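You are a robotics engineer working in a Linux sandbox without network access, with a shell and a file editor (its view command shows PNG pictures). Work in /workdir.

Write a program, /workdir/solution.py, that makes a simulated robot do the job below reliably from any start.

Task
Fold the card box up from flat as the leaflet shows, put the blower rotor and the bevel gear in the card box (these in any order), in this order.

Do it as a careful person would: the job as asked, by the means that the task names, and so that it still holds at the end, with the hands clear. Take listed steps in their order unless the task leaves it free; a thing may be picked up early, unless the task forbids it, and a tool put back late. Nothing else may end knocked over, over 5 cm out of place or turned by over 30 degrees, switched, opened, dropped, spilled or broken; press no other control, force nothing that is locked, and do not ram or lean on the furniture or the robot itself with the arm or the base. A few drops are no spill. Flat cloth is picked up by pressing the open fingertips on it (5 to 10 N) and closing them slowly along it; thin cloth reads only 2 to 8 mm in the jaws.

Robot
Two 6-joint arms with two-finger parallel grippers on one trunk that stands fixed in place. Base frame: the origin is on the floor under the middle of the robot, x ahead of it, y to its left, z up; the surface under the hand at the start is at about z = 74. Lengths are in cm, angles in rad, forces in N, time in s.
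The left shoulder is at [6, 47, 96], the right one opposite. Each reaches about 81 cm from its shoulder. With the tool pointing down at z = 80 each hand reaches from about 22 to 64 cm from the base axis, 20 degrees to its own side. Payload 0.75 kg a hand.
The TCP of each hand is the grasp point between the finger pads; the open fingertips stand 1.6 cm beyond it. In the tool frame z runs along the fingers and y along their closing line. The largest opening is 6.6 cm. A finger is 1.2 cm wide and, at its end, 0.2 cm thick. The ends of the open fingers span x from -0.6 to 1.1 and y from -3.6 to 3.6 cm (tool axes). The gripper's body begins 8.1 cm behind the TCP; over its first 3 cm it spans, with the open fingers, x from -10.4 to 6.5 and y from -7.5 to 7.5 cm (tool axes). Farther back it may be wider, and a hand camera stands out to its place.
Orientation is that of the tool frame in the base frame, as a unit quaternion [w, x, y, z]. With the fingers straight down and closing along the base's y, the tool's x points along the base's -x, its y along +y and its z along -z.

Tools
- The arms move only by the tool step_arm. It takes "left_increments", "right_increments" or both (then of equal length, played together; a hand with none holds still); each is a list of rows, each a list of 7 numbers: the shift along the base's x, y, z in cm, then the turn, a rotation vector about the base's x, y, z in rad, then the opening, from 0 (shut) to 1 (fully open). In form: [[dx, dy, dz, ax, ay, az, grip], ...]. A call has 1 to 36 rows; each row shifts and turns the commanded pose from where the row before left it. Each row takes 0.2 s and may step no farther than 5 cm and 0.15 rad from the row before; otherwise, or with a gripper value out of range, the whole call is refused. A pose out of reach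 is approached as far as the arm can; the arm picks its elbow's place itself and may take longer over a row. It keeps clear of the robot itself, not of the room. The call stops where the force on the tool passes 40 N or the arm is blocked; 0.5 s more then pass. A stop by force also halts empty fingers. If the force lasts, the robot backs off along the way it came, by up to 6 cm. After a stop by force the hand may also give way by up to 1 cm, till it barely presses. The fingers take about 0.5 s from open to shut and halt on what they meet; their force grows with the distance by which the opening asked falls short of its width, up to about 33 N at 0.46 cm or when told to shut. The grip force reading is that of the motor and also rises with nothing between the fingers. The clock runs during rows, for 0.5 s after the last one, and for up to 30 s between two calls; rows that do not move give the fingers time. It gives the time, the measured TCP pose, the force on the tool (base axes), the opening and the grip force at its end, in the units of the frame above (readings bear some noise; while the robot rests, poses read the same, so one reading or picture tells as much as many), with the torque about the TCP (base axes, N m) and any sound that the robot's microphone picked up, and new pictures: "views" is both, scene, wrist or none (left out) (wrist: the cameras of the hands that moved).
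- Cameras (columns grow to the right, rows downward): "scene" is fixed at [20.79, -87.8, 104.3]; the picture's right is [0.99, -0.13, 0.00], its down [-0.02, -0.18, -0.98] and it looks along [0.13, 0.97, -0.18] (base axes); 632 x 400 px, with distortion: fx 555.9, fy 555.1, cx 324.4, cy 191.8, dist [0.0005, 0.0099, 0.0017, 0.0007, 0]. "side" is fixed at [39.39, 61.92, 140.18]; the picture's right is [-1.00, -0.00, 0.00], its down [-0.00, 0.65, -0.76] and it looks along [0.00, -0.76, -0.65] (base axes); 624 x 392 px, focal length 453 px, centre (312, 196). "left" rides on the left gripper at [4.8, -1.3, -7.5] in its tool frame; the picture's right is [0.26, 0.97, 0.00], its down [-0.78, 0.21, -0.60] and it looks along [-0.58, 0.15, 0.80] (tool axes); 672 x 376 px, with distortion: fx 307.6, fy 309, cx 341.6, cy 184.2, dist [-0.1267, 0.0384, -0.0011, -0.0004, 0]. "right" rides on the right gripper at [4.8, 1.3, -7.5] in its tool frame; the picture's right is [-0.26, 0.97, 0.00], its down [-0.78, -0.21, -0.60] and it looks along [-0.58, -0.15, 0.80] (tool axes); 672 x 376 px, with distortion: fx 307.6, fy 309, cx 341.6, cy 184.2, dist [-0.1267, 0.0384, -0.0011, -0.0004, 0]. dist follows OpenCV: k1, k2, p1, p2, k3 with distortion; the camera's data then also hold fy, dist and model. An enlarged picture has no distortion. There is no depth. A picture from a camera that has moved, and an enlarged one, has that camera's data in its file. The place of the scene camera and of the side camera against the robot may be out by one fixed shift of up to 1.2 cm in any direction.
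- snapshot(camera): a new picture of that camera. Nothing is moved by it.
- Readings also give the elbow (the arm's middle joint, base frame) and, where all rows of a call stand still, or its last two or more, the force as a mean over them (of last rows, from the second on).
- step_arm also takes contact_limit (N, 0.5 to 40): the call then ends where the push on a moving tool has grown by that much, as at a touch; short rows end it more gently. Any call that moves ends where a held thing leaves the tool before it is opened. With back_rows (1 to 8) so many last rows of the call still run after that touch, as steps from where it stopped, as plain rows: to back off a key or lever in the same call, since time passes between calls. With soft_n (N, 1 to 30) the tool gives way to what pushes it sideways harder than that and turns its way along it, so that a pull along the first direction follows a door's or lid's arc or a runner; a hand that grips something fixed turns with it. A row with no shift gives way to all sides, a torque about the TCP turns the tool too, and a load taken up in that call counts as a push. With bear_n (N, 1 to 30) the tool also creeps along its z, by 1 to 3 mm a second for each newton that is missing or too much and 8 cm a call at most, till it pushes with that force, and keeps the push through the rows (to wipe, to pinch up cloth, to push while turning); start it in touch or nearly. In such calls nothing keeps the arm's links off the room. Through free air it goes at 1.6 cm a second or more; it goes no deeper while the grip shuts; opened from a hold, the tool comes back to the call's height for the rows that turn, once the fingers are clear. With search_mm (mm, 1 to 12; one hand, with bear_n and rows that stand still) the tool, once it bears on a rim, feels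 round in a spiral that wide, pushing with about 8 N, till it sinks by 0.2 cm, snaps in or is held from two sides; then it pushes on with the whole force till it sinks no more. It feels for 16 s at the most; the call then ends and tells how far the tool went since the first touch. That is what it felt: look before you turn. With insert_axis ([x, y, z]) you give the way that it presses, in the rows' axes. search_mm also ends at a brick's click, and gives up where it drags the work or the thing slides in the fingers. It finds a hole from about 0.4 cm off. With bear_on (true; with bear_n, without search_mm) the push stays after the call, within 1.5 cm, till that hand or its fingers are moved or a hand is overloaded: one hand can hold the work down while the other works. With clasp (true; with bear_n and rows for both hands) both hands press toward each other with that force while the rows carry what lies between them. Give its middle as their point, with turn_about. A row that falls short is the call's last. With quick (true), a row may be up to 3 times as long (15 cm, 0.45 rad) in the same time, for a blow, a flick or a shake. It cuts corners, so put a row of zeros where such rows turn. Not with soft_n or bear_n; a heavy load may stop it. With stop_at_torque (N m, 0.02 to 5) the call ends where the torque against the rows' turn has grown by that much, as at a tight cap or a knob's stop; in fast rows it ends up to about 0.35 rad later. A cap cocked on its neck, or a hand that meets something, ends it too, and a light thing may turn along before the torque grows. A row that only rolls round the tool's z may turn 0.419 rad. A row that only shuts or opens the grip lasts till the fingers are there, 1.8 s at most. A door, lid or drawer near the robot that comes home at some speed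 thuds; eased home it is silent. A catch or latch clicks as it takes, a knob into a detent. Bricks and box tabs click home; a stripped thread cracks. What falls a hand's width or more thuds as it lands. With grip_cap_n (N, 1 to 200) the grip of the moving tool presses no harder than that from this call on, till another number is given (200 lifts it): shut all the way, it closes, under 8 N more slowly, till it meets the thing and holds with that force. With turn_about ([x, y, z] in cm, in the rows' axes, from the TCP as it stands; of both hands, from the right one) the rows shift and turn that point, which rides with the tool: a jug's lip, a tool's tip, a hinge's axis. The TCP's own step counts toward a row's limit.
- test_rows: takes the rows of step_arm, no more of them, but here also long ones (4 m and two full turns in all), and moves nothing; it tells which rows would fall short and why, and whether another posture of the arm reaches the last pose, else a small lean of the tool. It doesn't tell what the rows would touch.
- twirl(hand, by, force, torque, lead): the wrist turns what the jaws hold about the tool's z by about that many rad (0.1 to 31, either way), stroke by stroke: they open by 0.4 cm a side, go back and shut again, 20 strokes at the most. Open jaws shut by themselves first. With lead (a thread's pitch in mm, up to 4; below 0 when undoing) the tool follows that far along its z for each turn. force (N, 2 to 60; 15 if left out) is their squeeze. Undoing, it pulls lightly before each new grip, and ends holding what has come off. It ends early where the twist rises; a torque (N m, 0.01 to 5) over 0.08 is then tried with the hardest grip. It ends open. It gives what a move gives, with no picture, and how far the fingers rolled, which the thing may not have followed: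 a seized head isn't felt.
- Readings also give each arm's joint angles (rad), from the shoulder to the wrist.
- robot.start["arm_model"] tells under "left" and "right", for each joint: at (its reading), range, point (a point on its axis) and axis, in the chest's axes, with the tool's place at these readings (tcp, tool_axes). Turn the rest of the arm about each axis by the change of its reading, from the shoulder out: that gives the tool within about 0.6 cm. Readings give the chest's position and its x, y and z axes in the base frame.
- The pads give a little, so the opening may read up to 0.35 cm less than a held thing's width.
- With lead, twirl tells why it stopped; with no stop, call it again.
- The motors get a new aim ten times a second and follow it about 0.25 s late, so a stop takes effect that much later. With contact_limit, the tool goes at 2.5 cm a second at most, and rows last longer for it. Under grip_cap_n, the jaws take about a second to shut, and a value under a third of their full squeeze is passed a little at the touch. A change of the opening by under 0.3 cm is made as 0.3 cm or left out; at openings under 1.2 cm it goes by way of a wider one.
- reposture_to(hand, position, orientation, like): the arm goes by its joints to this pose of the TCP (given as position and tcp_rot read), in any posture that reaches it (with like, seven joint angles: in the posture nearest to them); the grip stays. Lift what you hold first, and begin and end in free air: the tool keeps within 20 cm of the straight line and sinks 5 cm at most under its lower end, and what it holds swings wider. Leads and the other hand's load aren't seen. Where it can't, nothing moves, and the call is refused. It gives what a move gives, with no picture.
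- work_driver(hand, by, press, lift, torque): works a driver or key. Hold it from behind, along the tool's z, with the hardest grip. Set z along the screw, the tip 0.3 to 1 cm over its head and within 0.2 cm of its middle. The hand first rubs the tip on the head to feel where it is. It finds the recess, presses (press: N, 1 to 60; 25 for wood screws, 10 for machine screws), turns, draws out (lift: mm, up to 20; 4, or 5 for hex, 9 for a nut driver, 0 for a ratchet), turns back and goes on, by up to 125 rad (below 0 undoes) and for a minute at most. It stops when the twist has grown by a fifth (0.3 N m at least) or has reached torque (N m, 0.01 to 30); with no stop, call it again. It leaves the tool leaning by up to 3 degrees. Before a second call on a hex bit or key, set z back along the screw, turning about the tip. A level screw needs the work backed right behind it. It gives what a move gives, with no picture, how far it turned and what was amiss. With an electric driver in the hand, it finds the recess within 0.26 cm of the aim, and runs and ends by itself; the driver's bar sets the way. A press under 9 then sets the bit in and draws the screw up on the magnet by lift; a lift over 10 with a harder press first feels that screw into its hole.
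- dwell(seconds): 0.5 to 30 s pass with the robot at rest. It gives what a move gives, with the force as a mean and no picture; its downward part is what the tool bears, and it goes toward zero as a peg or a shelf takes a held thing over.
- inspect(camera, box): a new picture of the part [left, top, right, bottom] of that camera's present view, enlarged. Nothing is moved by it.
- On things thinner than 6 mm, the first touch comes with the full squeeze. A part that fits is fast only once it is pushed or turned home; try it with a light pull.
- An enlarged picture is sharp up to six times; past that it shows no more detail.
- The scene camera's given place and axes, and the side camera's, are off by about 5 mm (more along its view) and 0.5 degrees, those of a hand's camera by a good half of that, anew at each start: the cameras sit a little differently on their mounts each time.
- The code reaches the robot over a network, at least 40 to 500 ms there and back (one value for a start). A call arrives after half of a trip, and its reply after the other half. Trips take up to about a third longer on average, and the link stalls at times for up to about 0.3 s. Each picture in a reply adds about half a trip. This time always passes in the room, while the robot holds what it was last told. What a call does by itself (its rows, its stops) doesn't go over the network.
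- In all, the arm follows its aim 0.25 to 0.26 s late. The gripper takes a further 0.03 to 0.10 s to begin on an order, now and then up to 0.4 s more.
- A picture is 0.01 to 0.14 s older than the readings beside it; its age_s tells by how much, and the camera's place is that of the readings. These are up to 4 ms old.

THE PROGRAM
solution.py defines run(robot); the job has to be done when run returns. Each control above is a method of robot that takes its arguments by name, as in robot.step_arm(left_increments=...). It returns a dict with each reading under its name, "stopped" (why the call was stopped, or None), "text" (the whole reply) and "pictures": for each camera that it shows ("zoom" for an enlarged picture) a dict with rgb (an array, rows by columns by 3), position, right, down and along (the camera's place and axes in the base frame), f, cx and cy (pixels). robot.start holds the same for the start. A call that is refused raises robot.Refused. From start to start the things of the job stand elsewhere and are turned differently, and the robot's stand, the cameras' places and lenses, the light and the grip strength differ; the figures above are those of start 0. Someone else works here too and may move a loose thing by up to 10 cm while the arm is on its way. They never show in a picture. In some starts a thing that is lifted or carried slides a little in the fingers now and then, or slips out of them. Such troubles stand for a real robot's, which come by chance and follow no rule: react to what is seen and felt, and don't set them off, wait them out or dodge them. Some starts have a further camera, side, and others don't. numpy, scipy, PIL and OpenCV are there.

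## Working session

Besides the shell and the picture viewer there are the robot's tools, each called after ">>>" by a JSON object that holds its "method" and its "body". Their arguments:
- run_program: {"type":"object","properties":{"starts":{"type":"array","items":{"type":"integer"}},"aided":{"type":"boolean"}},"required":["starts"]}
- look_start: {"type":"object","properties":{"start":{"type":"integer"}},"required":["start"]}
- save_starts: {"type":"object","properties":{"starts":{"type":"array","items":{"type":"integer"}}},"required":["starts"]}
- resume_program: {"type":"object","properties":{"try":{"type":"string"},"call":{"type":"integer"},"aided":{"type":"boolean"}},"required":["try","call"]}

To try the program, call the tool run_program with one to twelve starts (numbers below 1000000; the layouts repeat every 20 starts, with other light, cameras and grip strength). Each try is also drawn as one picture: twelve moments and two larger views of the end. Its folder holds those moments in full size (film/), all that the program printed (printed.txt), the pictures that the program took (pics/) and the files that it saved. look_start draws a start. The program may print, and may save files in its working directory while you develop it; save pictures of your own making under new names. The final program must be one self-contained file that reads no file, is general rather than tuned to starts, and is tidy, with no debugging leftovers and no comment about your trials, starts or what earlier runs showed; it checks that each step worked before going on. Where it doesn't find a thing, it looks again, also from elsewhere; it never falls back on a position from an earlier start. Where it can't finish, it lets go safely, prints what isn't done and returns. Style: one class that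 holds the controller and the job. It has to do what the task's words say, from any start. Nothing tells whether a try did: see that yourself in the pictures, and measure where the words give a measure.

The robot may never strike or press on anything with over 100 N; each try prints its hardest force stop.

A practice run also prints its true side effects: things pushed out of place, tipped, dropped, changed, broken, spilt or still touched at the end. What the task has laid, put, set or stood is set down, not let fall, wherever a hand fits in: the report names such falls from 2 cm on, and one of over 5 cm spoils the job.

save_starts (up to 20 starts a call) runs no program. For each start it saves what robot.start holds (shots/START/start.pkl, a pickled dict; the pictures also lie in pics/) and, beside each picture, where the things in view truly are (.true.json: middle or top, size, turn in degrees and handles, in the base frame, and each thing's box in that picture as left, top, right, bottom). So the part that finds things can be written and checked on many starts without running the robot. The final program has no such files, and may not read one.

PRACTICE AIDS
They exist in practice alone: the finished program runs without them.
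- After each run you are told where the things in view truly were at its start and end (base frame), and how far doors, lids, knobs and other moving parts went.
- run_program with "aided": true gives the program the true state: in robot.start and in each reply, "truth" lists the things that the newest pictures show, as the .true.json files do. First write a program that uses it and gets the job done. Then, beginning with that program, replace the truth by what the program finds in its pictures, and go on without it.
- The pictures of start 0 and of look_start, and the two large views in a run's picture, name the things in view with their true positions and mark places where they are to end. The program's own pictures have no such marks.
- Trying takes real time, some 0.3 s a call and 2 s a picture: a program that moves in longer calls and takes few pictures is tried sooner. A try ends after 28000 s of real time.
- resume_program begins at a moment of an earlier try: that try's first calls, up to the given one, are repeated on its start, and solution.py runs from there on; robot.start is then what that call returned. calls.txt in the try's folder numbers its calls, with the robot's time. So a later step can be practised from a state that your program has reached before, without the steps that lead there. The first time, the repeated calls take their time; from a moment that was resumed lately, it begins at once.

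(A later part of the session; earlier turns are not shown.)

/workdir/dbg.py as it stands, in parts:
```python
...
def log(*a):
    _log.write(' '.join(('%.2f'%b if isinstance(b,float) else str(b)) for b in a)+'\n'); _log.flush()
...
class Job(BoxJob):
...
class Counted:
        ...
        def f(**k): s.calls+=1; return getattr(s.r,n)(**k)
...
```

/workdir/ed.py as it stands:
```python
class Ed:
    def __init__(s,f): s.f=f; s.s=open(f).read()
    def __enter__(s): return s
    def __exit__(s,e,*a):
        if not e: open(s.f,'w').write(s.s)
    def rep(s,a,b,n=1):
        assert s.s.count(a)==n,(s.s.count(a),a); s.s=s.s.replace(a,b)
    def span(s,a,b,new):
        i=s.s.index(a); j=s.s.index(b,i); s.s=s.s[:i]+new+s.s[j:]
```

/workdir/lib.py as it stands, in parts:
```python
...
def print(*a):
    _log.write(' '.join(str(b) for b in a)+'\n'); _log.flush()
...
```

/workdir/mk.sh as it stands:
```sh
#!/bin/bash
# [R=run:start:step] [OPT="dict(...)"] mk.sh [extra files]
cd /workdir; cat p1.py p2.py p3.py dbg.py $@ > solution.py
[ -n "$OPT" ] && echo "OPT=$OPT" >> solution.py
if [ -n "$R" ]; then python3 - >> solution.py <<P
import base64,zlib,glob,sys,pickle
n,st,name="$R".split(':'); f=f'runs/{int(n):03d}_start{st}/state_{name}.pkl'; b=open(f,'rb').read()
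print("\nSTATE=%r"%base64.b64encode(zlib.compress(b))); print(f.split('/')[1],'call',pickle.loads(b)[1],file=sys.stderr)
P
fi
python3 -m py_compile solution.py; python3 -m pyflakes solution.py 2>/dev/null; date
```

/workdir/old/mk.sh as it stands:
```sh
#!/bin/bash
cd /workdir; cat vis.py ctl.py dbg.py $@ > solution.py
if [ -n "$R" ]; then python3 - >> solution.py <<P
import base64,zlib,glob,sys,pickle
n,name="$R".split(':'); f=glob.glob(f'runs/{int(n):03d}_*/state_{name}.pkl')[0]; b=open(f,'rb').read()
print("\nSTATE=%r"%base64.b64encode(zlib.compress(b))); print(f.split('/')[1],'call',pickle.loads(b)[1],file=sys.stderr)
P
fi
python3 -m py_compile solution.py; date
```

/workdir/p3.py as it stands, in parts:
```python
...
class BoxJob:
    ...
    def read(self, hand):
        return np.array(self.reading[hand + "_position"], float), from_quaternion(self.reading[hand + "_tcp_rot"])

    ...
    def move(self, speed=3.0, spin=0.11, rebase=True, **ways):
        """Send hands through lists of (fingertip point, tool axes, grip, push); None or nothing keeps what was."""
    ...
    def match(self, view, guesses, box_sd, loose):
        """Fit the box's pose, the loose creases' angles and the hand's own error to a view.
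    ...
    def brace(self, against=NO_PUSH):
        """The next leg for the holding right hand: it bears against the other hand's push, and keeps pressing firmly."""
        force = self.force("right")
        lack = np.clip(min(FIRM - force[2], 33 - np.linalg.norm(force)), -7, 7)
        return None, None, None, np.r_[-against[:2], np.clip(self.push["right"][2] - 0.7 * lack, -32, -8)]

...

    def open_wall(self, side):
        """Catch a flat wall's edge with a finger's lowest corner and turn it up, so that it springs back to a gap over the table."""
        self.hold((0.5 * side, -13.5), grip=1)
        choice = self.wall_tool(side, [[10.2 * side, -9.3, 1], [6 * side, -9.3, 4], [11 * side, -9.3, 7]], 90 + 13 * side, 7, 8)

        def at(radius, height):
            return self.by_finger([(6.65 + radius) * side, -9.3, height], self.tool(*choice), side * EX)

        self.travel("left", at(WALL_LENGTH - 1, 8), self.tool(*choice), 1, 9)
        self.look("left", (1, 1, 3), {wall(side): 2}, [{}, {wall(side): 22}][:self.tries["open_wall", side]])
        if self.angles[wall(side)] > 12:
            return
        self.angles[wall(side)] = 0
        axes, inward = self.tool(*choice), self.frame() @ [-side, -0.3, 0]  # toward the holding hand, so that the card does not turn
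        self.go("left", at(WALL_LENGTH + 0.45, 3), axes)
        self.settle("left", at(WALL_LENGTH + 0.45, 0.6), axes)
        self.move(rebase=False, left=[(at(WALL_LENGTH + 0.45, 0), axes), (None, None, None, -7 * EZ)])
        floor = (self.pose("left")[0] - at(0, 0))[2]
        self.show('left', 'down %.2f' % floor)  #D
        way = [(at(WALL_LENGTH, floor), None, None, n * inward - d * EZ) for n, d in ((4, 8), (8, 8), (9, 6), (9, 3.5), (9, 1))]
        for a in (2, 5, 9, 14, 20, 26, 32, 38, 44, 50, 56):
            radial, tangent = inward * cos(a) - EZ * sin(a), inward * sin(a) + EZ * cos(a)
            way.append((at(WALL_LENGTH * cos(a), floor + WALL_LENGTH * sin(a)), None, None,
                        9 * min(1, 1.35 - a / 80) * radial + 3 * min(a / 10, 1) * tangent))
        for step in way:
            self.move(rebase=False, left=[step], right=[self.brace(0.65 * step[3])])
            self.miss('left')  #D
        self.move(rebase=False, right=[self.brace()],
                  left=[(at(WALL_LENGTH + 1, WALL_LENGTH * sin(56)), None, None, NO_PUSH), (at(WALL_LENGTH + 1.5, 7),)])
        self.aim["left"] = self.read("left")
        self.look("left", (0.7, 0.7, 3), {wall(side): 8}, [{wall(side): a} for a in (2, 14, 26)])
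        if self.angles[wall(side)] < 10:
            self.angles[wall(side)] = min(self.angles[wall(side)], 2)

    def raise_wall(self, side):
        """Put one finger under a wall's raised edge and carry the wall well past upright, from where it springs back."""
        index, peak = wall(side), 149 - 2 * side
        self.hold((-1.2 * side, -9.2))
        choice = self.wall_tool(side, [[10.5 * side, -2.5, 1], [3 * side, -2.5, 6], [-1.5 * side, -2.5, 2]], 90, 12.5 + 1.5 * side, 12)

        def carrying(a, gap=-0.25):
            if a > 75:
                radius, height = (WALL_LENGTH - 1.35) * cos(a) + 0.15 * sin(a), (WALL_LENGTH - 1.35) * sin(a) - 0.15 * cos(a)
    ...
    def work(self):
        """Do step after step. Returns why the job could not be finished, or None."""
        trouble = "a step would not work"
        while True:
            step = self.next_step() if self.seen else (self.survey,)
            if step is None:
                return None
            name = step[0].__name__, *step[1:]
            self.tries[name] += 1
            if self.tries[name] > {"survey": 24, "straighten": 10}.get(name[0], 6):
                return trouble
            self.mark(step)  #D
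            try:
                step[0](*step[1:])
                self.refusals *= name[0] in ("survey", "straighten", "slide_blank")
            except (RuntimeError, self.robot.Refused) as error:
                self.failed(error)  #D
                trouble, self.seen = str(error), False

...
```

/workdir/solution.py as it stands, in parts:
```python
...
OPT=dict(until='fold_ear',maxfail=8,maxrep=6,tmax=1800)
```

```bash
cd /workdir && cat > ow.py <<'P'
import re,glob,sys,numpy as np
pat=sys.argv[1]; side=sys.argv[2] if len(sys.argv)>2 else '-1'; key='F' if side=='-1' else 'B'
for d in sorted(sum((glob.glob('runs/'+p) for p in pat.split(',')),[])):
    try: t=open(d+'/log.txt').read()
    except: continue
    for n,b in enumerate([b for b in re.split(r'(?m)^STEP ',t) if re.match(r'\d+ open_wall %s '%side,b)]):
        if n>0 and len(sys.argv)<4: break
        ms=[l for l in b.split('\n') if l.startswith('   m[')]
        if not ms: continue
        ang=[int((re.findall(r' %s(-?\d+) '%key,l) or [0])[0]) for l in ms]
        v=[[np.array(x.split(),float) for x in re.findall(r'\[([^\]]*)\]',l)] for l in ms]
        dn=re.search(r'down (-?[\d.]+)',b).group(1); w=re.findall(r' l .*? w (\[[^\]]*\])',b)[0]
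        k=min(8,len(ms)-1); f=np.mean([x[1] for x in v[max(k-1,0):k+2]],0)
        print(d[5:].replace('_start','_').ljust(7),n,'ok  ' if max(ang)>45 else 'SLIP','dn',dn.rjust(5),'w',w.ljust(17),'F',f.round().astype(int),'yaw',' '.join('%d'%x[-1][2] for x in (v[0],v[-1])) if len(v[0])>6 else '',ang[4:13])
P
python3 ow.py '08[78]_*,09[3568]_*'; echo; python3 ow.py '09[3568]_*' 1 | head -14
```

```text
087_20  0 SLIP dn  0.04 w [ 0.7 -0.4  2. ]  F [-17   7  -6] yaw 0 1 [0, 0, 1, 3, 8, 13, 0, 0, 0]
087_25  0 SLIP dn -0.15 w [-0.  -1.   1.3]  F [-14   4  -6] yaw -1 -1 [0, 0, 1, 1, 6, 11, 16, 23, 8]
087_26  0 ok   dn  0.07 w [ 3.4 -0.7 -2.5]  F [-16   6  -6] yaw 1 1 [1, 1, 1, 2, 6, 10, 16, 22, 30]
087_27  0 ok   dn -0.07 w [-1.8  0.2  2.3]  F [-17   6  -6] yaw 0 1 [0, 0, 0, 1, 5, 8, 13, 20, 29]
087_28  0 ok   dn  0.11 w [0.3 1.8 0.6]     F [-17   7  -5] yaw 3 3 [0, 0, 0, 1, 4, 9, 12, 17, 25]
087_31  0 ok   dn -0.01 w [-2.1  3.   2.9]  F [-16   5  -5] yaw 2 3 [0, 0, 0, 0, 4, 9, 13, 18, 25]
087_33  0 SLIP dn -0.06 w [-1.6  1.4  0.6]  F [-17   3  -5] yaw 3 4 [0, 0, 1, 3, 7, 12, 18, 24, 32]
087_34  0 SLIP dn -0.05 w [ 1.3 -2.4 -3.2]  F [-15   6  -6] yaw 0 0 [0, 0, 0, 1, 6, 11, 16, 23, 30]
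088_21  0 ok   dn  0.09 w [-4.1  3.8  1. ]  F [-18   6  -6] yaw 4 4 [0, 0, 0, 3, 8, 13, 19, 25, 32]
088_22  0 ok   dn  0.04 w [ 1.8 -1.5 -2.8]  F [-15   7  -6] yaw 0 0 [0, 0, 0, 2, 6, 12, 18, 24, 31]
088_23  0 ok   dn -0.09 w [ 2.4 -1.2 -4.3]  F [-17   8  -5] yaw 0 1 [0, 0, 0, 0, 4, 8, 14, 18, 26]
088_29  0 ok   dn -0.09 w [ 0.8 -2.8 -1.3]  F [-14   5  -6] yaw -1 0 [0, 0, 0, 2, 7, 12, 17, 23, 29]
088_30  0 ok   dn -0.04 w [-2.2  1.2  2.4]  F [-16   5  -5] yaw 1 1 [0, 0, 0, 2, 6, 11, 15, 23, 29]
088_32  0 SLIP dn -0.09 w [ 1.4 -1.8 -2.4]  F [-15   6  -6] yaw 0 1 [0, 0, 1, 4, 8, 12, 17, 23, 32]
088_46  0 ok   dn  0.13 w [ 3.6 -0.9 -2. ]  F [-16   6  -6] yaw 1 3 [0, 0, 1, 2, 6, 12, 16, 23, 32]
088_47  0 ok   dn -0.08 w [-1.8  0.4  1.5]  F [-16   6  -6] yaw 1 2 [0, 0, 1, 1, 6, 12, 15, 21, 29]
088_57  0 ok   dn -0.09 w [-0.4 -1.1 -2.2]  F [-15   3  -5] yaw -1 -1 [0, 0, 0, 1, 5, 12, 18, 22, 31]
088_58  0 SLIP dn -0.00 w [-0.   2.2 -0.6]  F [-17   6  -5] yaw 3 4 [0, 0, 0, 1, 4, 8, 13, 20, 26]
093_40  0 SLIP dn -0.06 w [ 0.7 -0.   1.7]  F [-16   7  -6] yaw  [0, 0, 0, 0, 0, 0, 0, 0, 0]
093_41  0 SLIP dn  0.05 w [-4.2  3.4  1.8]  F [-17   6  -6] yaw  [0, 0, 0, 0, 0, 0, 0, 0, 0]
093_42  0 SLIP dn  0.03 w [ 1.7 -1.3 -3. ]  F [-16   7  -6] yaw  [0, 0, 0, 0, 0, 0, 0, 0, 0]
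093_43  0 SLIP dn  0.03 w [ 2.4 -1.2 -4.8]  F [-15   7  -5] yaw  [0, 0, 0, 0, 0, 0, 0, 0, 0]
093_44  0 SLIP dn -0.14 w [-1.1  1.8  4.8]  F [-16   6  -5] yaw  [0, 0, 0, 0, 0, 0, 0, 0, 0]
093_45  0 SLIP dn -0.16 w [ 0.2 -1.2  1.9]  F [-13   2  -6] yaw  [0, 0, 0, 0, 0, 0, 0, 0, 0]
093_48  0 SLIP dn  0.06 w [0.2 1.9 0.9]     F [-16   7  -5] yaw  [0, 0, 0, 0, 0, 0, 0, 0, 0]
093_49  0 SLIP dn -0.16 w [ 0.9 -2.7 -1.1]  F [-16   6  -5] yaw  [0, 0, 0, 0, 0, 0, 0, 0, 0]
093_50  0 SLIP dn -0.01 w [-2.5  1.1  2.4]  F [-16   6  -5] yaw  [0, 0, 0, 0, 0, 0, 0, 0, 0]
093_51  0 SLIP dn -0.01 w [-2.1  2.8  2.5]  F [-15   5  -5] yaw  [0, 0, 0, 0, 0, 0, 0, 0, 0]
093_52  0 SLIP dn  0.04 w [ 1.5 -1.9 -2.5]  F [-17   7  -6] yaw  [0, 0, 0, 0, 0, 0, 0, 0, 0]
093_53  0 SLIP dn -0.24 w [-1.3  1.3  1.3]  F [-15   6  -6] yaw  [0, 0, 0, 0, 0, 0, 0, 0, 0]
095_54  0 ok   dn -0.09 w [ 1.2 -2.5 -3.3]  F [-16   9  -5] yaw -1 0 [0, 0, 1, 3, 7, 11, 17, 23, 31]
095_55  0 ok   dn -0.37 w [0.8 1.4 0.8]     F [-14   4  -6] yaw 2 2 [0, 0, 0, 3, 7, 13, 17, 23, 29]
095_56  0 ok   dn -0.02 w [-0.6  1.5 -3.7]  F [-16   7  -6] yaw 2 3 [0, 0, 0, 2, 7, 12, 16, 24, 31]
095_59  0 SLIP dn  0.01 w [ 1.4 -2.2 -0.6]  F [-15   5  -6] yaw -1 1 [0, 0, 1, 4, 8, 13, 20, 27, 35]
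095_61  0 SLIP dn  0.20 w [-4.   3.7  0.3]  F [-16   4  -5] yaw 5 6 [0, 0, 1, 5, 11, 16, 22, 29, 8]
095_62  0 ok   dn  0.04 w [ 1.7 -1.3 -3. ]  F [-16   8  -7] yaw 0 0 [0, 0, 0, 3, 8, 12, 17, 24, 32]
095_63  0 SLIP dn  0.14 w [ 2.5 -1.2 -4.6]  F [-15   6  -6] yaw 0 1 [0, 0, 0, 2, 6, 11, 16, 24, 31]
096_60  0 ok   dn  0.03 w [0.3 0.5 2.5]     F [-16   8  -5] yaw 0 1 [0, 0, 0, 1, 4, 9, 14, 20, 26]
096_61  0 ok   dn  0.03 w [-4.1  3.8  1.8]  F [-17   6  -6] yaw 3 3 [0, 0, 0, 2, 8, 13, 18, 24, 31]
096_62  0 ok   dn  0.04 w [ 1.7 -1.3 -3.1]  F [-16   6  -6] yaw 0 1 [0, 0, 0, 4, 9, 13, 19, 25, 33]
096_64  0 ok   dn -0.12 w [-1.3  2.3  4.8]  F [-16   6  -5] yaw 1 2 [0, 0, 0, 1, 5, 10, 15, 22, 30]
098_106 0 SLIP dn  0.23 w [ 3.  -0.5 -2.5]  F [-15   5  -5] yaw 1 1 [0, 0, 0, 2, 5, 9, 14, 22, 5]

093_40  0 SLIP dn  0.02 w [ 1.8 -0.4  2.2]  F [19 -2 -4] yaw  [0, 0, 0, 0, 0, 0, 0, 0, 0]
093_41  0 SLIP dn -0.08 w [-5.1  2.6  1.6]  F [18  0 -5] yaw  [0, 0, 0, 0, 0, 0, 0, 0, 0]
093_42  0 SLIP dn -0.04 w [ 1.9 -1.9 -2.8]  F [21 -1 -4] yaw  [0, 0, 0, 0, 0, 0, 0, 0, 0]
093_43  0 SLIP dn  0.01 w [ 2.3 -0.8 -4.3]  F [15  0 -4] yaw  [0, 0, 0, 0, 0, 0, 0, 0, 0]
093_44  0 SLIP dn  0.03 w [0.1 2.1 4.7]     F [20 -2 -4] yaw  [0, 0, 0, 0, 0, 0, 0, 0, 0]
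093_45  0 SLIP dn -0.04 w [ 1.3 -1.6  2.2]  F [18  1 -3] yaw  [0, 0, 0, 0, 0, 0, 0, 0, 0]
093_48  0 SLIP dn -0.08 w [0.2 2.2 1. ]     F [19 -1 -4] yaw  [0, 0, 0, 0, 0, 0, 0, 0, 0]
093_49  0 SLIP dn  0.05 w [ 1.9 -3.2 -0.7]  F [19 -1 -4] yaw  [0, 0, 0, 0, 0, 0, 0, 0, 0]
093_50  0 SLIP dn -0.07 w [-2.2  0.7  2.5]  F [21 -2 -4] yaw  [0, 0, 0, 0, 0, 0, 0, 0, 0]
093_51  0 SLIP dn -0.09 w [-2.4  2.5  2.3]  F [21 -2 -4] yaw  [0, 0, 0, 0, 0, 0, 0, 0, 0]
093_52  0 SLIP dn -0.02 w [ 1.8 -2.1 -2.1]  F [20 -2 -3] yaw  [0, 0, 0, 0, 0, 0, 0, 0, 0]
093_53  0 SLIP dn -0.28 w [-1.   1.2  1.5]  F [19  1 -4] yaw  [0, 0, 0, 0, 0, 0, 0, 0, 0]
095_54  0 ok   dn -0.02 w [ 1.7 -2.5 -3.1]  F [19  0 -4] yaw 0 2 [3, 5, 9, 11, 16, 21, 28, 35, 41]
095_55  0 ok   dn -0.40 w [0.9 1.7 0.9]     F [20  0 -4] yaw -1 2 [0, 1, 5, 9, 13, 18, 24, 30, 36]
```

```bash
cd /workdir && python3 - <<'P'
import re
s=open('p3.py').read()
i=s.index("    def open_wall(self, side):"); j=s.index("    def raise_wall")
b=s[i:j]
b=b.replace("""        for step in way:
            self.move(rebase=False, left=[step], right=[self.brace(0.65 * step[3])])
""","""        for part in [way[a:b] for a,b in zip(V['cuts'],V['cuts'][1:])]:
            self.move(rebase=False, left=part, right=[self.brace(0.65 * step[3]) for step in part])
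""").replace("9 * min(1, 1.35 - a / 80)","V['n'] * min(1, 1.35 - a / 80)").replace("[-side, -0.3, 0]","[-side, -V['lat'], 0]").replace("13 * side, 7, 8)","13 * side, V['lean'], 8)")
open('exp.py','w').write("\nV=dict(cuts=range(17),n=9,lat=0.3,lean=7)\nclass Job(Job):\n"+b)
P
cat > var.sh <<'E'
#!/bin/bash
# var.sh run:start:step "V updates"
echo "V.update($2)" > expv.py; R=$1 OPT="dict(until='raise_wall -1',maxfail=1,maxrep=1,tmax=1800)" ./mk.sh exp.py expv.py
E
chmod +x var.sh; ./var.sh 98:106:7 "cuts=[0,1,2,3,4,5,10,13,16]"
```

```text
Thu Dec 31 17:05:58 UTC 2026098_start106 call 93
```

>>> {"method": "resume_program", "body": {"try": "098_start106", "call": 93, "aided": true}}

```text
start 106: the program ran to its end; ended at 165 s after 26 calls; force stops 0; side effects: om box right side is still touched; picture: runs/099_start106/film.png
truly, at the start (base frame, cm): card box middle [42.0, 9.5, 74.1], turned -93.0 degrees; blower rotor middle [34.2, -25.7, 75.7], turned -148.0 degrees; card box inside top [42.4, 9.5, 74.3], turned -93.0 degrees; bevel gear middle [38.4, -32.5, 75.6], turned -148.0 degrees; card box front wall middle [32.2, 10.1, 74.1], turned to 0.0 degrees (shut 90.0, open 0.0); card box left front ear middle [33.1, 23.5, 74.1], turned to 0.0 degrees (shut 90.0, open 0.0); card box left outer wall middle [42.8, 23.5, 74.1], turned to 0.0 degrees (shut 90.0, open 0.0); card box right front ear middle [31.5, -3.4, 74.1], turned to 0.0 degrees (shut 90.0, open 0.0); card box left wall top middle [43.0, 27.0, 74.1], turned to 0.0 degrees (shut 90.0, open 0.0); card box back wall middle [51.8, 9.0, 74.1], turned to 0.0 degrees (shut 90.0, open 0.0); card box right outer wall middle [41.2, -4.5, 74.1], turned to 0.0 degrees (shut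 90.0, open 0.0); card box left inner wall middle [43.1, 30.4, 74.1], turned to 0.0 degrees (shut 90.0, open 0.0); card box left back ear middle [52.4, 22.4, 74.1], turned to 0.0 degrees (shut 90.0, open 0.0); card box right inner wall middle [40.8, -11.4, 74.1], turned to 0.0 degrees (shut 90.0, open 0.0); card box right wall top middle [41.0, -7.9, 74.1], turned to 0.0 degrees (shut 90.0, open 0.0); order tray middle [36.3, -29.1, 74.6], turned -148.0 degrees
truly, at the end (base frame, cm): card box middle [38.3, 12.2, 74.2], turned -89.0 degrees; blower rotor middle [34.2, -25.7, 75.7], turned -148.0 degrees; card box inside top [38.7, 12.2, 74.3], turned -89.0 degrees; bevel gear middle [38.4, -32.5, 75.6], turned -148.0 degrees; card box right outer wall middle [38.7, -1.8, 74.1], turned to -0.0 degrees (shut 90.0, open 0.0); card box right wall top middle [38.8, -5.3, 74.1], turned to 0.3 degrees (shut 90.0, open 0.0); card box right inner wall middle [38.9, -8.8, 74.2], turned to -0.0 degrees (shut 90.0, open 0.0); card box right back ear middle [46.2, -1.1, 77.1], turned to -12.9 degrees (shut 90.0, open 0.0); card box right front ear middle [29.0, -1.6, 74.2], turned to 1.0 degrees (shut 90.0, open 0.0); card box front wall middle [28.5, 11.9, 74.2], turned to 0.8 degrees (shut 90.0, open 0.0); card box back wall middle [45.1, 12.3, 77.3], turned to 87.3 degrees (shut 90.0, open 0.0); card box left front ear middle [28.3, 25.4, 74.2], turned to 0.0 degrees (shut 90.0, open 0.0); order tray middle [36.3, -29.1, 74.6], turned -148.0 degrees; card box left outer wall middle [38.0, 26.1, 74.2], turned to 0.1 degrees (shut 90.0, open 0.0); card box left back ear middle [45.5, 25.7, 77.1], turned to -12.9 degrees (shut 90.0, open 0.0); card box left wall top middle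 [37.9, 29.6, 74.2], turned to 0.2 degrees (shut 90.0, open 0.0)
truly, parts that move: card box front wall turns from 90 (shut) to 0 (open) degrees: 0 at the start, 0 to 9 on the way, 0.8 at the end; card box left front ear turns from 90 (shut) to 0 (open) degrees: 0 at the start, 0 to 0 on the way, 0 at the end; card box left outer wall turns from 90 (shut) to 0 (open) degrees: 0 at the start, 0 to 0.1 on the way, 0.1 at the end; card box right front ear turns from 90 (shut) to 0 (open) degrees: 0 at the start, 0 to 1 on the way, 1 at the end; card box left wall top turns from 90 (shut) to 0 (open) degrees: 0 at the start, 0 to 0.2 on the way, 0.2 at the end; card box back wall turns from 90 (shut) to 0 (open) degrees: 0 at the start, 0 to 146.8 on the way, 87.3 at the end; card box right outer wall turns from 90 (shut) to 0 (open) degrees: 0 at the start, 0 to 1.6 on the way, -0 at the end; card box left inner wall turns from 90 (shut) to 0 (open) degrees: 0 at the start, 0 to 0 on the way, -0 at the end
```

```bash
cd /workdir && cat > owl.sh <<'E'
#!/bin/bash
cat $(ls -d runs/* | tail -1)/log.txt | grep -v "^ axes\|hover\|^ hold" | cut -c1-150 | sed 's/B8[0-9] //; s/rb-1[0-9] lb-1[0-9] //; s/rf[0-9] //' | tail -${1:-12}
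E
chmod +x owl.sh; ./owl.sh
```

```text
 down 0.17 t156 l [-10.3 -10.1   0.7] F [-0. -0. 12.] op 6.5/0 | box[38.9 12.5  0. ] t0
   m[-0.5 -0.0 0.0] [-7 5 10] [-10.9 -10.6 0.7] H[-0.2 -0.3 -0.0] [3 4 26] [-1.7 -13.2 0.3] box[38.7 12.4  1. ] t0
   m[-0.3 -0.0 0.0] [-8 3 13] [-10.4 -10.5 0.8] H[-0.4 -0.5 -0.0] [6 1 26] [-1.5 -13.3 0.3] box[38.4 12.3  1. ] t0
   m[-0.3 -0.1 0.1] [-13 8 11] [-10.4 -10.5 0.8] H[-0.4 -0.5 -0.0] [16 9 23] [-1.5 -13.3 0.3] box[38.4 12.3  1. ] t0
   m[-0.2 -0.1 0.1] [-17 14 14] [-10.3 -10.5 0.8] H[-0.4 -0.5 -0.0] [16 9 26] [-1.5 -13.2 0.3] box[38.4 12.2  1. ] t0
   m[-0.2 -0.2 0.1] [-21 18 12] [-10.3 -10.6 0.8] H[-0.3 -0.6 0.0] [16 7 25] [-1.5 -13.3 0.3] box[38.4 12.2  1. ] t0
   m[-0.5 -0.3 -1.0] [-16 7 -6] [-10.1 -10.7 1.9] H[-0.3 -0.6 0.0] [15 7 27] [-1.4 -13.3 0.3] F9 Ro2 box[38.3 12.2  1. ] t2
   m[3.7 0.6 0.3] [0 1 -3] [-4.9 -9.9 4.9] H[-0.3 -0.6 0.0] [10 1 29] [-1.4 -13.3 0.3] F1 box[38.3 12.2  1. ] t0
   m[2.2 0.4 0.1] [-1 0 -2] [-5.0 -10.1 6.0] H[-0.3 -0.6 0.0] [3 -2 25] [-1.4 -13.3 0.3] F1 box[38.3 12.2  1. ] t0
 look22 l 11+129/183 10+119/142 11+130/148 box [-0.5 -0.9 -0.4] dz -0.31 w [ 3.2 -0.4 -2.5] F4 rb-10 lb-11
STEP 8 open_wall -1 call 119 t165 | F1 box[38.3 12.2  1. ] t0
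stop
```

```bash
cd /workdir && ./var.sh 98:106:7 "n=13"
```

```text
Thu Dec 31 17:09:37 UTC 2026098_start106 call 93
```

>>> {"method": "resume_program", "body": {"try": "098_start106", "call": 93, "aided": true}}

```text
start 106: the program ran to its end; ended at 170 s after 34 calls; force stops 0; side effects: om box right side is still touched; picture: runs/100_start106/film.png
truly, at the start (base frame, cm): card box middle [42.0, 9.5, 74.1], turned -93.0 degrees; blower rotor middle [34.2, -25.7, 75.7], turned -148.0 degrees; card box inside top [42.4, 9.5, 74.3], turned -93.0 degrees; bevel gear middle [38.4, -32.5, 75.6], turned -148.0 degrees; card box front wall middle [32.2, 10.1, 74.1], turned to 0.0 degrees (shut 90.0, open 0.0); card box left front ear middle [33.1, 23.5, 74.1], turned to 0.0 degrees (shut 90.0, open 0.0); card box left outer wall middle [42.8, 23.5, 74.1], turned to 0.0 degrees (shut 90.0, open 0.0); card box right front ear middle [31.5, -3.4, 74.1], turned to 0.0 degrees (shut 90.0, open 0.0); card box left wall top middle [43.0, 27.0, 74.1], turned to 0.0 degrees (shut 90.0, open 0.0); card box back wall middle [51.8, 9.0, 74.1], turned to 0.0 degrees (shut 90.0, open 0.0); card box right outer wall middle [41.2, -4.5, 74.1], turned to 0.0 degrees (shut 90.0, open 0.0); card box left inner wall middle [43.1, 30.4, 74.1], turned to 0.0 degrees (shut 90.0, open 0.0); card box left back ear middle [52.4, 22.4, 74.1], turned to 0.0 degrees (shut 90.0, open 0.0); card box right inner wall middle [40.8, -11.4, 74.1], turned to 0.0 degrees (shut 90.0, open 0.0); card box right wall top middle [41.0, -7.9, 74.1], turned to 0.0 degrees (shut 90.0, open 0.0); order tray middle [36.3, -29.1, 74.6], turned -148.0 degrees
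truly, at the end (base frame, cm): card box middle [38.1, 11.9, 74.1], turned -87.0 degrees; blower rotor middle [34.2, -25.7, 75.7], turned -148.0 degrees; card box inside top [38.5, 11.9, 74.3], turned -87.0 degrees; bevel gear middle [38.4, -32.5, 75.6], turned -148.0 degrees; card box right outer wall middle [38.8, -2.1, 74.1], turned to -0.0 degrees (shut 90.0, open 0.0); card box right wall top middle [39.0, -5.6, 74.1], turned to 0.3 degrees (shut 90.0, open 0.0); card box right inner wall middle [39.1, -9.0, 74.2], turned to -0.0 degrees (shut 90.0, open 0.0); card box right back ear middle [46.2, -1.1, 77.1], turned to -12.9 degrees (shut 90.0, open 0.0); card box right front ear middle [29.4, -2.0, 75.5], turned to 1.3 degrees (shut 90.0, open 0.0); card box front wall middle [28.6, 11.4, 75.5], turned to 25.5 degrees (shut 90.0, open 0.0); card box back wall middle [44.9, 12.2, 77.3], turned to 87.3 degrees (shut 90.0, open 0.0); card box left front ear middle [28.1, 24.9, 75.5], turned to 0.0 degrees (shut 90.0, open 0.0); order tray middle [36.3, -29.1, 74.6], turned -148.0 degrees; card box left outer wall middle [37.4, 25.9, 74.2], turned to 0.0 degrees (shut 90.0, open 0.0); card box left back ear middle [44.9, 25.7, 77.1], turned to -12.9 degrees (shut 90.0, open 0.0); card box left wall top middle [37.3, 29.4, 74.2], turned to 0.2 degrees (shut 90.0, open 0.0)
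truly, parts that move: card box front wall turns from 90 (shut) to 0 (open) degrees: 0 at the start, 0 to 58.3 on the way, 25.5 at the end; card box left front ear turns from 90 (shut) to 0 (open) degrees: 0 at the start, 0 to 0 on the way, 0 at the end; card box left outer wall turns from 90 (shut) to 0 (open) degrees: 0 at the start, 0 to 0 on the way, 0 at the end; card box right front ear turns from 90 (shut) to 0 (open) degrees: 0 at the start, 0 to 2.3 on the way, 1.3 at the end; card box left wall top turns from 90 (shut) to 0 (open) degrees: 0 at the start, 0 to 0.2 on the way, 0.2 at the end; card box back wall turns from 90 (shut) to 0 (open) degrees: 0 at the start, 0 to 87.4 on the way, 87.3 at the end; card box right outer wall turns from 90 (shut) to 0 (open) degrees: 0 at the start, 0 to 3.5 on the way, -0 at the end; card box left inner wall turns from 90 (shut) to 0 (open) degrees: 0 at the start, 0 to 0 on the way, -0 at the end
```

```bash
cd /workdir && ./owl.sh 16
```

```text
   m[-0.2 -0.0 0.0] [-18 15 11] [-10.4 -10.5 0.8] H[-0.4 -0.5 -0.0] [17 8 26] [-1.4 -13.3 0.3] box[38.4 12.3  1. ] t0
   m[-0.2 -0.0 0.1] [-20 17 9] [-10.3 -10.5 0.8] H[-0.4 -0.5 -0.0] [19 8 26] [-1.4 -13.3 0.3] box[38.4 12.3  1. ] t0
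   m[-0.2 -0.3 -0.0] [-23 17 2] [-10.4 -10.4 0.9] H[-0.3 -0.6 -0.0] [16 1 27] [-1.5 -13.2 0.3] F1 box[38.3 12.1  2. ] t0
   m[-0.2 -0.6 -0.2] [-21 8 -4] [-10.4 -10.4 1.1] H[-0.3 -0.7 -0.0] [16 1 27] [-1.5 -13.2 0.3] F2 box[38.1 11.9  3. ] t0
   m[-0.2 -0.7 -0.6] [-21 8 -5] [-10.4 -10.4 1.1] H[-0.3 -0.7 -0.0] [15 0 25] [-1.5 -13.2 0.3] F2 box[38.1 11.9  3. ] t0
   m[-0.3 -0.7 -0.8] [-20 7 -6] [-10.4 -10.4 1.4] H[-0.3 -0.7 -0.0] [16 -1 26] [-1.5 -13.2 0.3] F5 box[38.1 11.9  3. ] t0
   m[-0.4 -0.7 -0.9] [-20 8 -5] [-10.3 -10.5 1.9] H[-0.4 -0.7 0.0] [17 -1 25] [-1.5 -13.2 0.4] F9 Ro1 box[38.1 11.9  3. ] t1
   m[-0.6 -0.8 -0.7] [-19 5 -4] [-10.2 -10.6 2.7] H[-0.4 -0.7 0.0] [16 -0 25] [-1.5 -13.2 0.4] F16 Ro3 box[38.1 11.9  3. ] t3
   m[-0.7 -0.9 -0.7] [-19 5 -3] [-10.0 -10.6 3.4] H[-0.4 -0.7 0.0] [17 1 26] [-1.6 -13.1 0.4] F22 Ro4 box[38.1 11.9  3. ] t3
   m[-0.6 -0.9 -0.3] [-17 4 1] [-9.6 -10.7 4.3] H[-0.4 -0.7 -0.0] [12 -0 26] [-1.6 -13.2 0.3] F31 Ro3 box[38.1 11.9  3. ] t3
   m[-0.6 -0.9 -0.2] [-15 5 2] [-9.1 -10.7 4.9] H[-0.4 -0.7 -0.0] [12 -0 24] [-1.5 -13.2 0.3] F39 Ro2 box[38.1 11.9  3. ] t2
   m[-0.3 -0.7 0.2] [-13 4 4] [-8.3 -10.6 5.7] H[-0.4 -0.7 -0.0] [9 -0 27] [-1.5 -13.2 0.3] F49 Ro1 box[38.1 11.9  3. ] t1
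   m[0.0 -0.6 0.4] [-10 4 5] [-7.5 -10.5 6.3] H[-0.4 -0.7 -0.0] [9 1 27] [-1.6 -13.1 0.3] F58 box[38.1 11.9  3. ] t0
 look22 l 10+119/111 9+131/115 9+134/113 box [-0.1 -0.8 -0.9] dz -0.19 w [ 2.9 -1.3 -2.5] F12 rb-10 lb-11
STEP 8 raise_wall -1 call 127 t170 | F26 box[38.1 11.9  3. ] t0
stop
```

```bash
cd /workdir && python3 ow.py '087_start26,095_start63' 1 all; python3 ow.py '08[78]_*,09[568]_*' 1 | awk '{print $1,$3,$(NF-10),$(NF-9)}' | tr '\n' ';'; echo; awk '/STEP .* open_wall 1/,/STEP .* raise_wall 1/' runs/095_start63/log.txt | cut -c1-150 | head -24
```

```text
087_26  0 SLIP dn  0.05 w [ 3.9 -0.9 -1.4]  F [22 -2 -4] yaw -1 3 [0, 0, 1, 7, 12, 14, 19, 24, 6]
087_26  1 ok   dn -0.10 w [ 3.9 -0.7 -1.6]  F [18 -4 -2] yaw 3 5 [9, 11, 14, 17, 22, 28, 35, 40, 53]
087_26  2 ok   dn  0.11 w [ 2.9  0.4 -2.7]  F [12 -6 -7] yaw 0 4 [60, 63, 64, 65, 66, 68, 70, 75, 75]
095_63  0 SLIP dn  0.14 w [ 2.4 -0.6 -4.2]  F [19  0 -4] yaw 2 5 [0, 1, 4, 8, 12, 15, 20, 27, 10]
087_20 SLIP 3 6;087_25 SLIP 1 4;087_26 SLIP -1 3;087_27 ok 1 2;087_28 ok 2 4;087_31 ok 1 3;087_33 ok 6 9;087_34 ok 0 2;087_38 ok 1 4;088_21 ok 0 2;088_22 ok -3 0;088_23 ok 3 6;088_29 ok -1 2;088_30 ok 0 2;088_32 ok 1 5;088_46 ok 0 4;088_47 ok 3 5;088_57 ok -3 -2;088_58 ok 2 4;095_54 ok 0 2;095_55 ok -1 2;095_56 SLIP 9 11;095_59 SLIP 1 3;095_61 ok -1 0;095_62 ok -2 1;095_63 SLIP 2 5;096_60 ok 1 3;096_61 ok -2 0;096_62 ok -2 1;096_64 ok 4 5;098_106 SLIP 0 2;
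STEP 4 open_wall 1 call 25 t46 |  box[32.3 16.9  2. ] t0
 hover right (0.5, -13.5) 28
 look11 r 17+120/96 box [ 1.2 -0.8 -2.3] dz -0.83 w [-4.3  1.2 -2.3] 
 hold [  0.     0.   -24.71] t69 r [  0.5 -13.5   0.3] F [ 4.  6. 24.] op 6.5/0 |  box[32.3 16.8  2. ] t0
 axes left (103, 7, 8)
 look12 l 21+73/127 box [ 0.1 -0.3  0.1] dz -0.06 w [ 2.4 -0.6 -4.2] 
 down 0.14 t78 l [ 10.3 -10.    0.7] F [-5.  3. 11.] op 6.5/0 |  box[32.3 16.8  2. ] t0
   m[0.2 0.1 0.0] [0 4 4] [10.0 -10.2 0.7] H[-0.0 -0.1 -0.0] [1 2 28] [1.2 -14.3 0.3]  box[32.3 16.8  2. ] t0
   m[0.2 0.1 0.0] [2 9 6] [10.0 -10.2 0.7] H[0.0 -0.1 -0.0] [-4 -2 29] [1.2 -14.3 0.3]  box[32.3 16.8  2. ] t0
   m[0.1 0.1 0.1] [7 6 1] [10.1 -10.2 0.7] H[-0.0 -0.1 0.0] [-9 -7 29] [1.3 -14.3 0.3]  box[32.2 16.8  2. ] t0
   m[0.0 0.4 0.1] [21 -3 -2] [10.0 -10.3 0.8] H[-0.1 -0.0 0.0] [-12 -10 27] [1.3 -14.5 0.3]  box[31.9 17.   3. ] t0
   m[-0.1 0.6 0.1] [22 -3 -1] [10.0 -10.3 0.8] H[-0.0 0.0 0.0] [-11 -7 24] [1.3 -14.4 0.4]  box[31.7 17.   4. ] t0
   m[-0.1 0.6 -0.0] [20 -0 -4] [10.0 -10.3 0.9] H[-0.0 0.0 0.0] [-9 -7 26] [1.3 -14.4 0.4] B1 box[31.7 17.   4. ] t0
   m[-0.1 0.6 0.0] [19 -0 -4] [10.0 -10.3 1.2] H[-0.0 0.0 0.0] [-10 -10 25] [1.3 -14.4 0.4] B4 box[31.7 17.   4. ] t0
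   m[-0.1 0.6 -0.0] [18 0 -4] [9.9 -10.2 1.7] H[-0.0 0.0 0.0] [-13 -11 24] [1.3 -14.4 0.4] B8 box[31.7 17.   4. ] t0
   m[-0.1 0.8 -0.1] [20 -0 -4] [10.0 -10.2 2.1] H[-0.0 0.1 0.0] [-13 -9 24] [1.5 -14.5 0.4] B12 box[31.5 17.1  4. ] t0
   m[-0.1 0.9 -0.4] [19 -0 -4] [9.7 -10.2 2.5] H[-0.0 0.1 0.0] [-10 -7 24] [1.3 -14.4 0.4] B15 rf1 Ro1 box[31.4 17.1  5. ] t1
   m[-0.0 1.0 -0.4] [19 -0 -3] [9.7 -10.2 3.0] H[-0.1 0.2 0.0] [-10 -7 25] [1.5 -14.5 0.4] B20 rf1 Ro1 box[31.2 17.2  5. ] t1
   m[-0.0 1.0 -0.3] [17 1 -1] [9.4 -10.3 3.7] H[-0.1 0.2 0.0] [-11 -8 25] [1.5 -14.5 0.4] B27 rf1 Ro1 box[31.2 17.2  5. ] t1
   m[-0.8 0.5 -0.2] [7 -1 -2] [8.2 -10.7 4.3] H[-0.0 0.2 0.0] [-9 -6 22] [1.5 -14.5 0.3] B10 rf1 box[31.2 17.2  5. ] t0
   m[-3.6 -0.9 -1.0] [6 -5 -4] [5.0 -11.9 4.0] H[-0.0 0.2 0.0] [-6 -2 25] [1.5 -14.5 0.3] B10 rf1 box[31.2 17.2  5. ] t0
   m[-3.4 -0.9 -1.0] [6 -6 -3] [4.7 -11.9 4.5] H[-0.0 0.2 0.0] [-7 -2 23] [1.5 -14.5 0.3] B10 rf1 box[31.2 17.2  5. ] t0
   m[-3.0 -0.9 -1.0] [5 -7 -2] [4.6 -11.9 4.9] H[-0.0 0.2 -0.0] [-6 -0 23] [1.5 -14.5 0.3] B10 rf1 box[31.2 17.2  5. ] t0
 look13 l 18+84/123 17+91/126 18+92/127 box [ 0.3 -0.3  0.4] dz -0.03 w [ 2.6 -0.5 -4.3] B9
```

```bash
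cd /workdir && awk '/STEP .* open_wall 1/,/STEP .* raise_wall 1/' runs/087_start26/log.txt | grep -v "^   m\|^ axes\|hover" | cut -c1-150; echo; for d in runs/08[78]_* runs/09[568]_*; do python3 - $d <<'P'
import re,sys
t=open(sys.argv[1]+'/log.txt').read(); B=re.split(r'(?m)^STEP ',t); out=[]
for a,b in zip(B,B[1:]):
    m=re.match(r'\d+ open_wall (-?1) ',a)
    if m:
        k='F' if m[1]=='-1' else 'B'; L=[l for l in a.split('\n') if l.startswith(' look')]
        g=lambda l:(re.findall(r' %s(-?\d+)'%k,l) or ['0'])[0]
        if L: out.append(f"{k}{g(L[-1])}/{g(b.split(chr(10))[0])}")
print(sys.argv[1][5:].replace('_start','_'),*out,end='; ')
P
done
```

```text
STEP 4 open_wall 1 call 25 t39 |  box[33.2 10.6 -1. ] t0
 look11 r 17+110/59 box [-2.   0.3  1.6] dz 0.36 w [ 0.8  4.8 -4.7] 
 hold [  0.     0.   -18.83] t58 r [  0.4 -13.4   0.5] F [ 1. -4. 25.] op 6.6/0 |  box[33.2 10.6 -1. ] t0
 look12 l 7+95/142 box [-0.1 -0.7 -0.7] dz -0.47 w [ 3.9 -0.9 -1.4] 
 down 0.05 t64 l [ 10.1 -10.    0.6] F [ 2. -3. 11.] op 6.5/0 |  box[33.2 10.6 -1. ] t0
 look13 l 18+110/145 18+119/146 18+119/145 box [ 0.1 -0.7 -0.9] dz -0.53 w [ 4.  -0.8 -1.6] B6
STEP 5 open_wall 1 call 57 t79 | B6 rf1 box[31.7 10.9  3. ] t0
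 hold [  0.     0.   -26.11] t81 r [ -0.6 -12.5   0.6] F [ 5.  7. 25.] op 6.5/0 | B6 rf1 box[31.7 10.9  3. ] t0
 look14 l 13+46/130 19+56/113 box [ 0.  -0.8 -0.6] dz -0.60 w [ 3.9 -0.7 -1.6] B3
 down -0.10 t88 l [10.3 -9.8  0.5] F [ 6. -6.  2.] op 6.6/0 | B6 rf1 box[31.7 10.9  3. ] t0
 look15 l 19+80/130 19+88/124 19+90/126 box [-0.  -0.5 -1.1] dz -0.46 w [ 4.  -0.7 -1.7] B30
STEP 6 raise_wall 1 call 83 t102 | B33 rf1 box[31.1 10.8  5. ] t0
STEP 9 open_wall 1 call 112 t145 | B33 rf1 box[33.5 11.7  0. ] t0
 look24 r 18+116/59 box [-2.4  0.6  0.6] dz 0.31 w [ 1.5  9.3 -5.8] B2
 hold [  0.     0.   -28.77] t165 r [  0.1 -13.7   0.7] F [ 5.  8. 26.] op 6.5/0 | B33 rf1 box[33.2 11.4  0. ] t0
 look25 l 12+121/104 9+136/113 box [-0.5 -0.7 -2.5] dz -0.26 w [ 2.9  0.4 -2.7] B1
 down 0.11 t174 l [ 10.3 -10.    0.7] F [ 4. -5.  8.] op 6.5/0 | B33 rf1 box[33.2 11.4  0. ] t0
 look26 l 13+115/91 14+135/85 16+152/72 box [-0.  -0.4 -2.4] dz -0.27 w [ 3.7 -0.9 -2.8] B36
STEP 10 raise_wall 1 call 148 t188 | F1 B41 rf1 box[32.2 11.6  4. ] t0
STEP 11 open_wall 1 call 160 t205 | F1 B41 rf1 box[32.2 11.6  4. ] t0
 look29 r 18+76/65 box [-1.4  0.4  0.4] dz 0.29 w [ 1.5  4.4 -6.2] B2
 hold [  0.     0.   -25.76] t218 r [  0.1 -13.6   0.4] F [ 4.  7. 23.] op 6.5/0 | F1 B41 rf1 box[32.2 11.6  4. ] t0
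 look30 l 15+92/62 27+83/49 box [-1.  -0.7 -1. ] dz -0.07 w [ 2.6 -0.4 -2.6] B22
STEP 12 raise_wall 1 call 172 t221 | F1 B41 rf1 box[32.2 11.6  4. ] t0

087_20 B13/18 F8/0 F2/4 F12/26; 087_25 B14/15 F5/8 F17/28; 087_26 B6/6 B30/33 B36/41 B22/41 F15/25; 087_27 B19/23 F5/20 F21/20; 087_28 B18/20 F4/21 F30/36; 087_31 B17/19 F4/19 F31/34; 087_33 B18/20 F8/10 F22/31; 087_34 B21/23 F4/8 F22/31; 087_37 B0/0; 087_38 B17/20; 088_21 B19/26 F15/26 F28/34; 088_22 B20/21 F10/22; 088_23 B20/22 F19/24; 088_29 B19/21 F11/24; 088_30 B18/19 F15/26; 088_32 B20/20 F9/12 F20/33; 088_46 B19/20 F16/23; 088_47 B21/24 F17/23; 088_57 B22/24 F11/22; 088_58 B21/23 F5/12 F27/31; 095_54 B19/23 F10/24 F29/34; 095_55 B22/23 F12/22; 095_56 B15/16 F13/23; 095_59 B17/18 F5/12 F12/30; 095_60; 095_61 B19/22 F6/8 F23/32; 095_62 B20/20 F11/25; 095_63 B9/10 B21/10 F4/11 F14/31; 096_60 B20/21 F9/22 F27/32; 096_61 B20/25 F20/24; 096_62 B19/19 F12/24; 096_64 B21/24 F10/23; 098_106 B14/13 F4/5 F18/29; 
```

```bash
cd /workdir && python3 - <<'P'
from ed import Ed
with Ed('p3.py') as e:
    e.rep("""        for a in (2, 5, 9, 14, 20, 26, 32, 38, 44, 50, 56):
""","""        newtons = 10 - side + 2 * min(self.tries["open_wall", side] - 1, 2)  # friction lifts the edge: push harder after a slip
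        for a in (2, 5, 9, 14, 20, 26, 32, 38, 44, 50, 56):
""")
    e.rep("9 * min(1, 1.35 - a / 80) * radial","newtons * min(1, 1.35 - a / 80) * radial")
    e.rep('''{"survey": 24, "straighten": 10}.get(name[0], 6)''','''{"survey": 24, "straighten": 10, "open_wall": 10}.get(name[0], 6)''')
P
OPT="dict(until='fold_ear',maxfail=8,maxrep=10,tmax=1800)" ./mk.sh
```

```text
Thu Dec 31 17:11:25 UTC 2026
```

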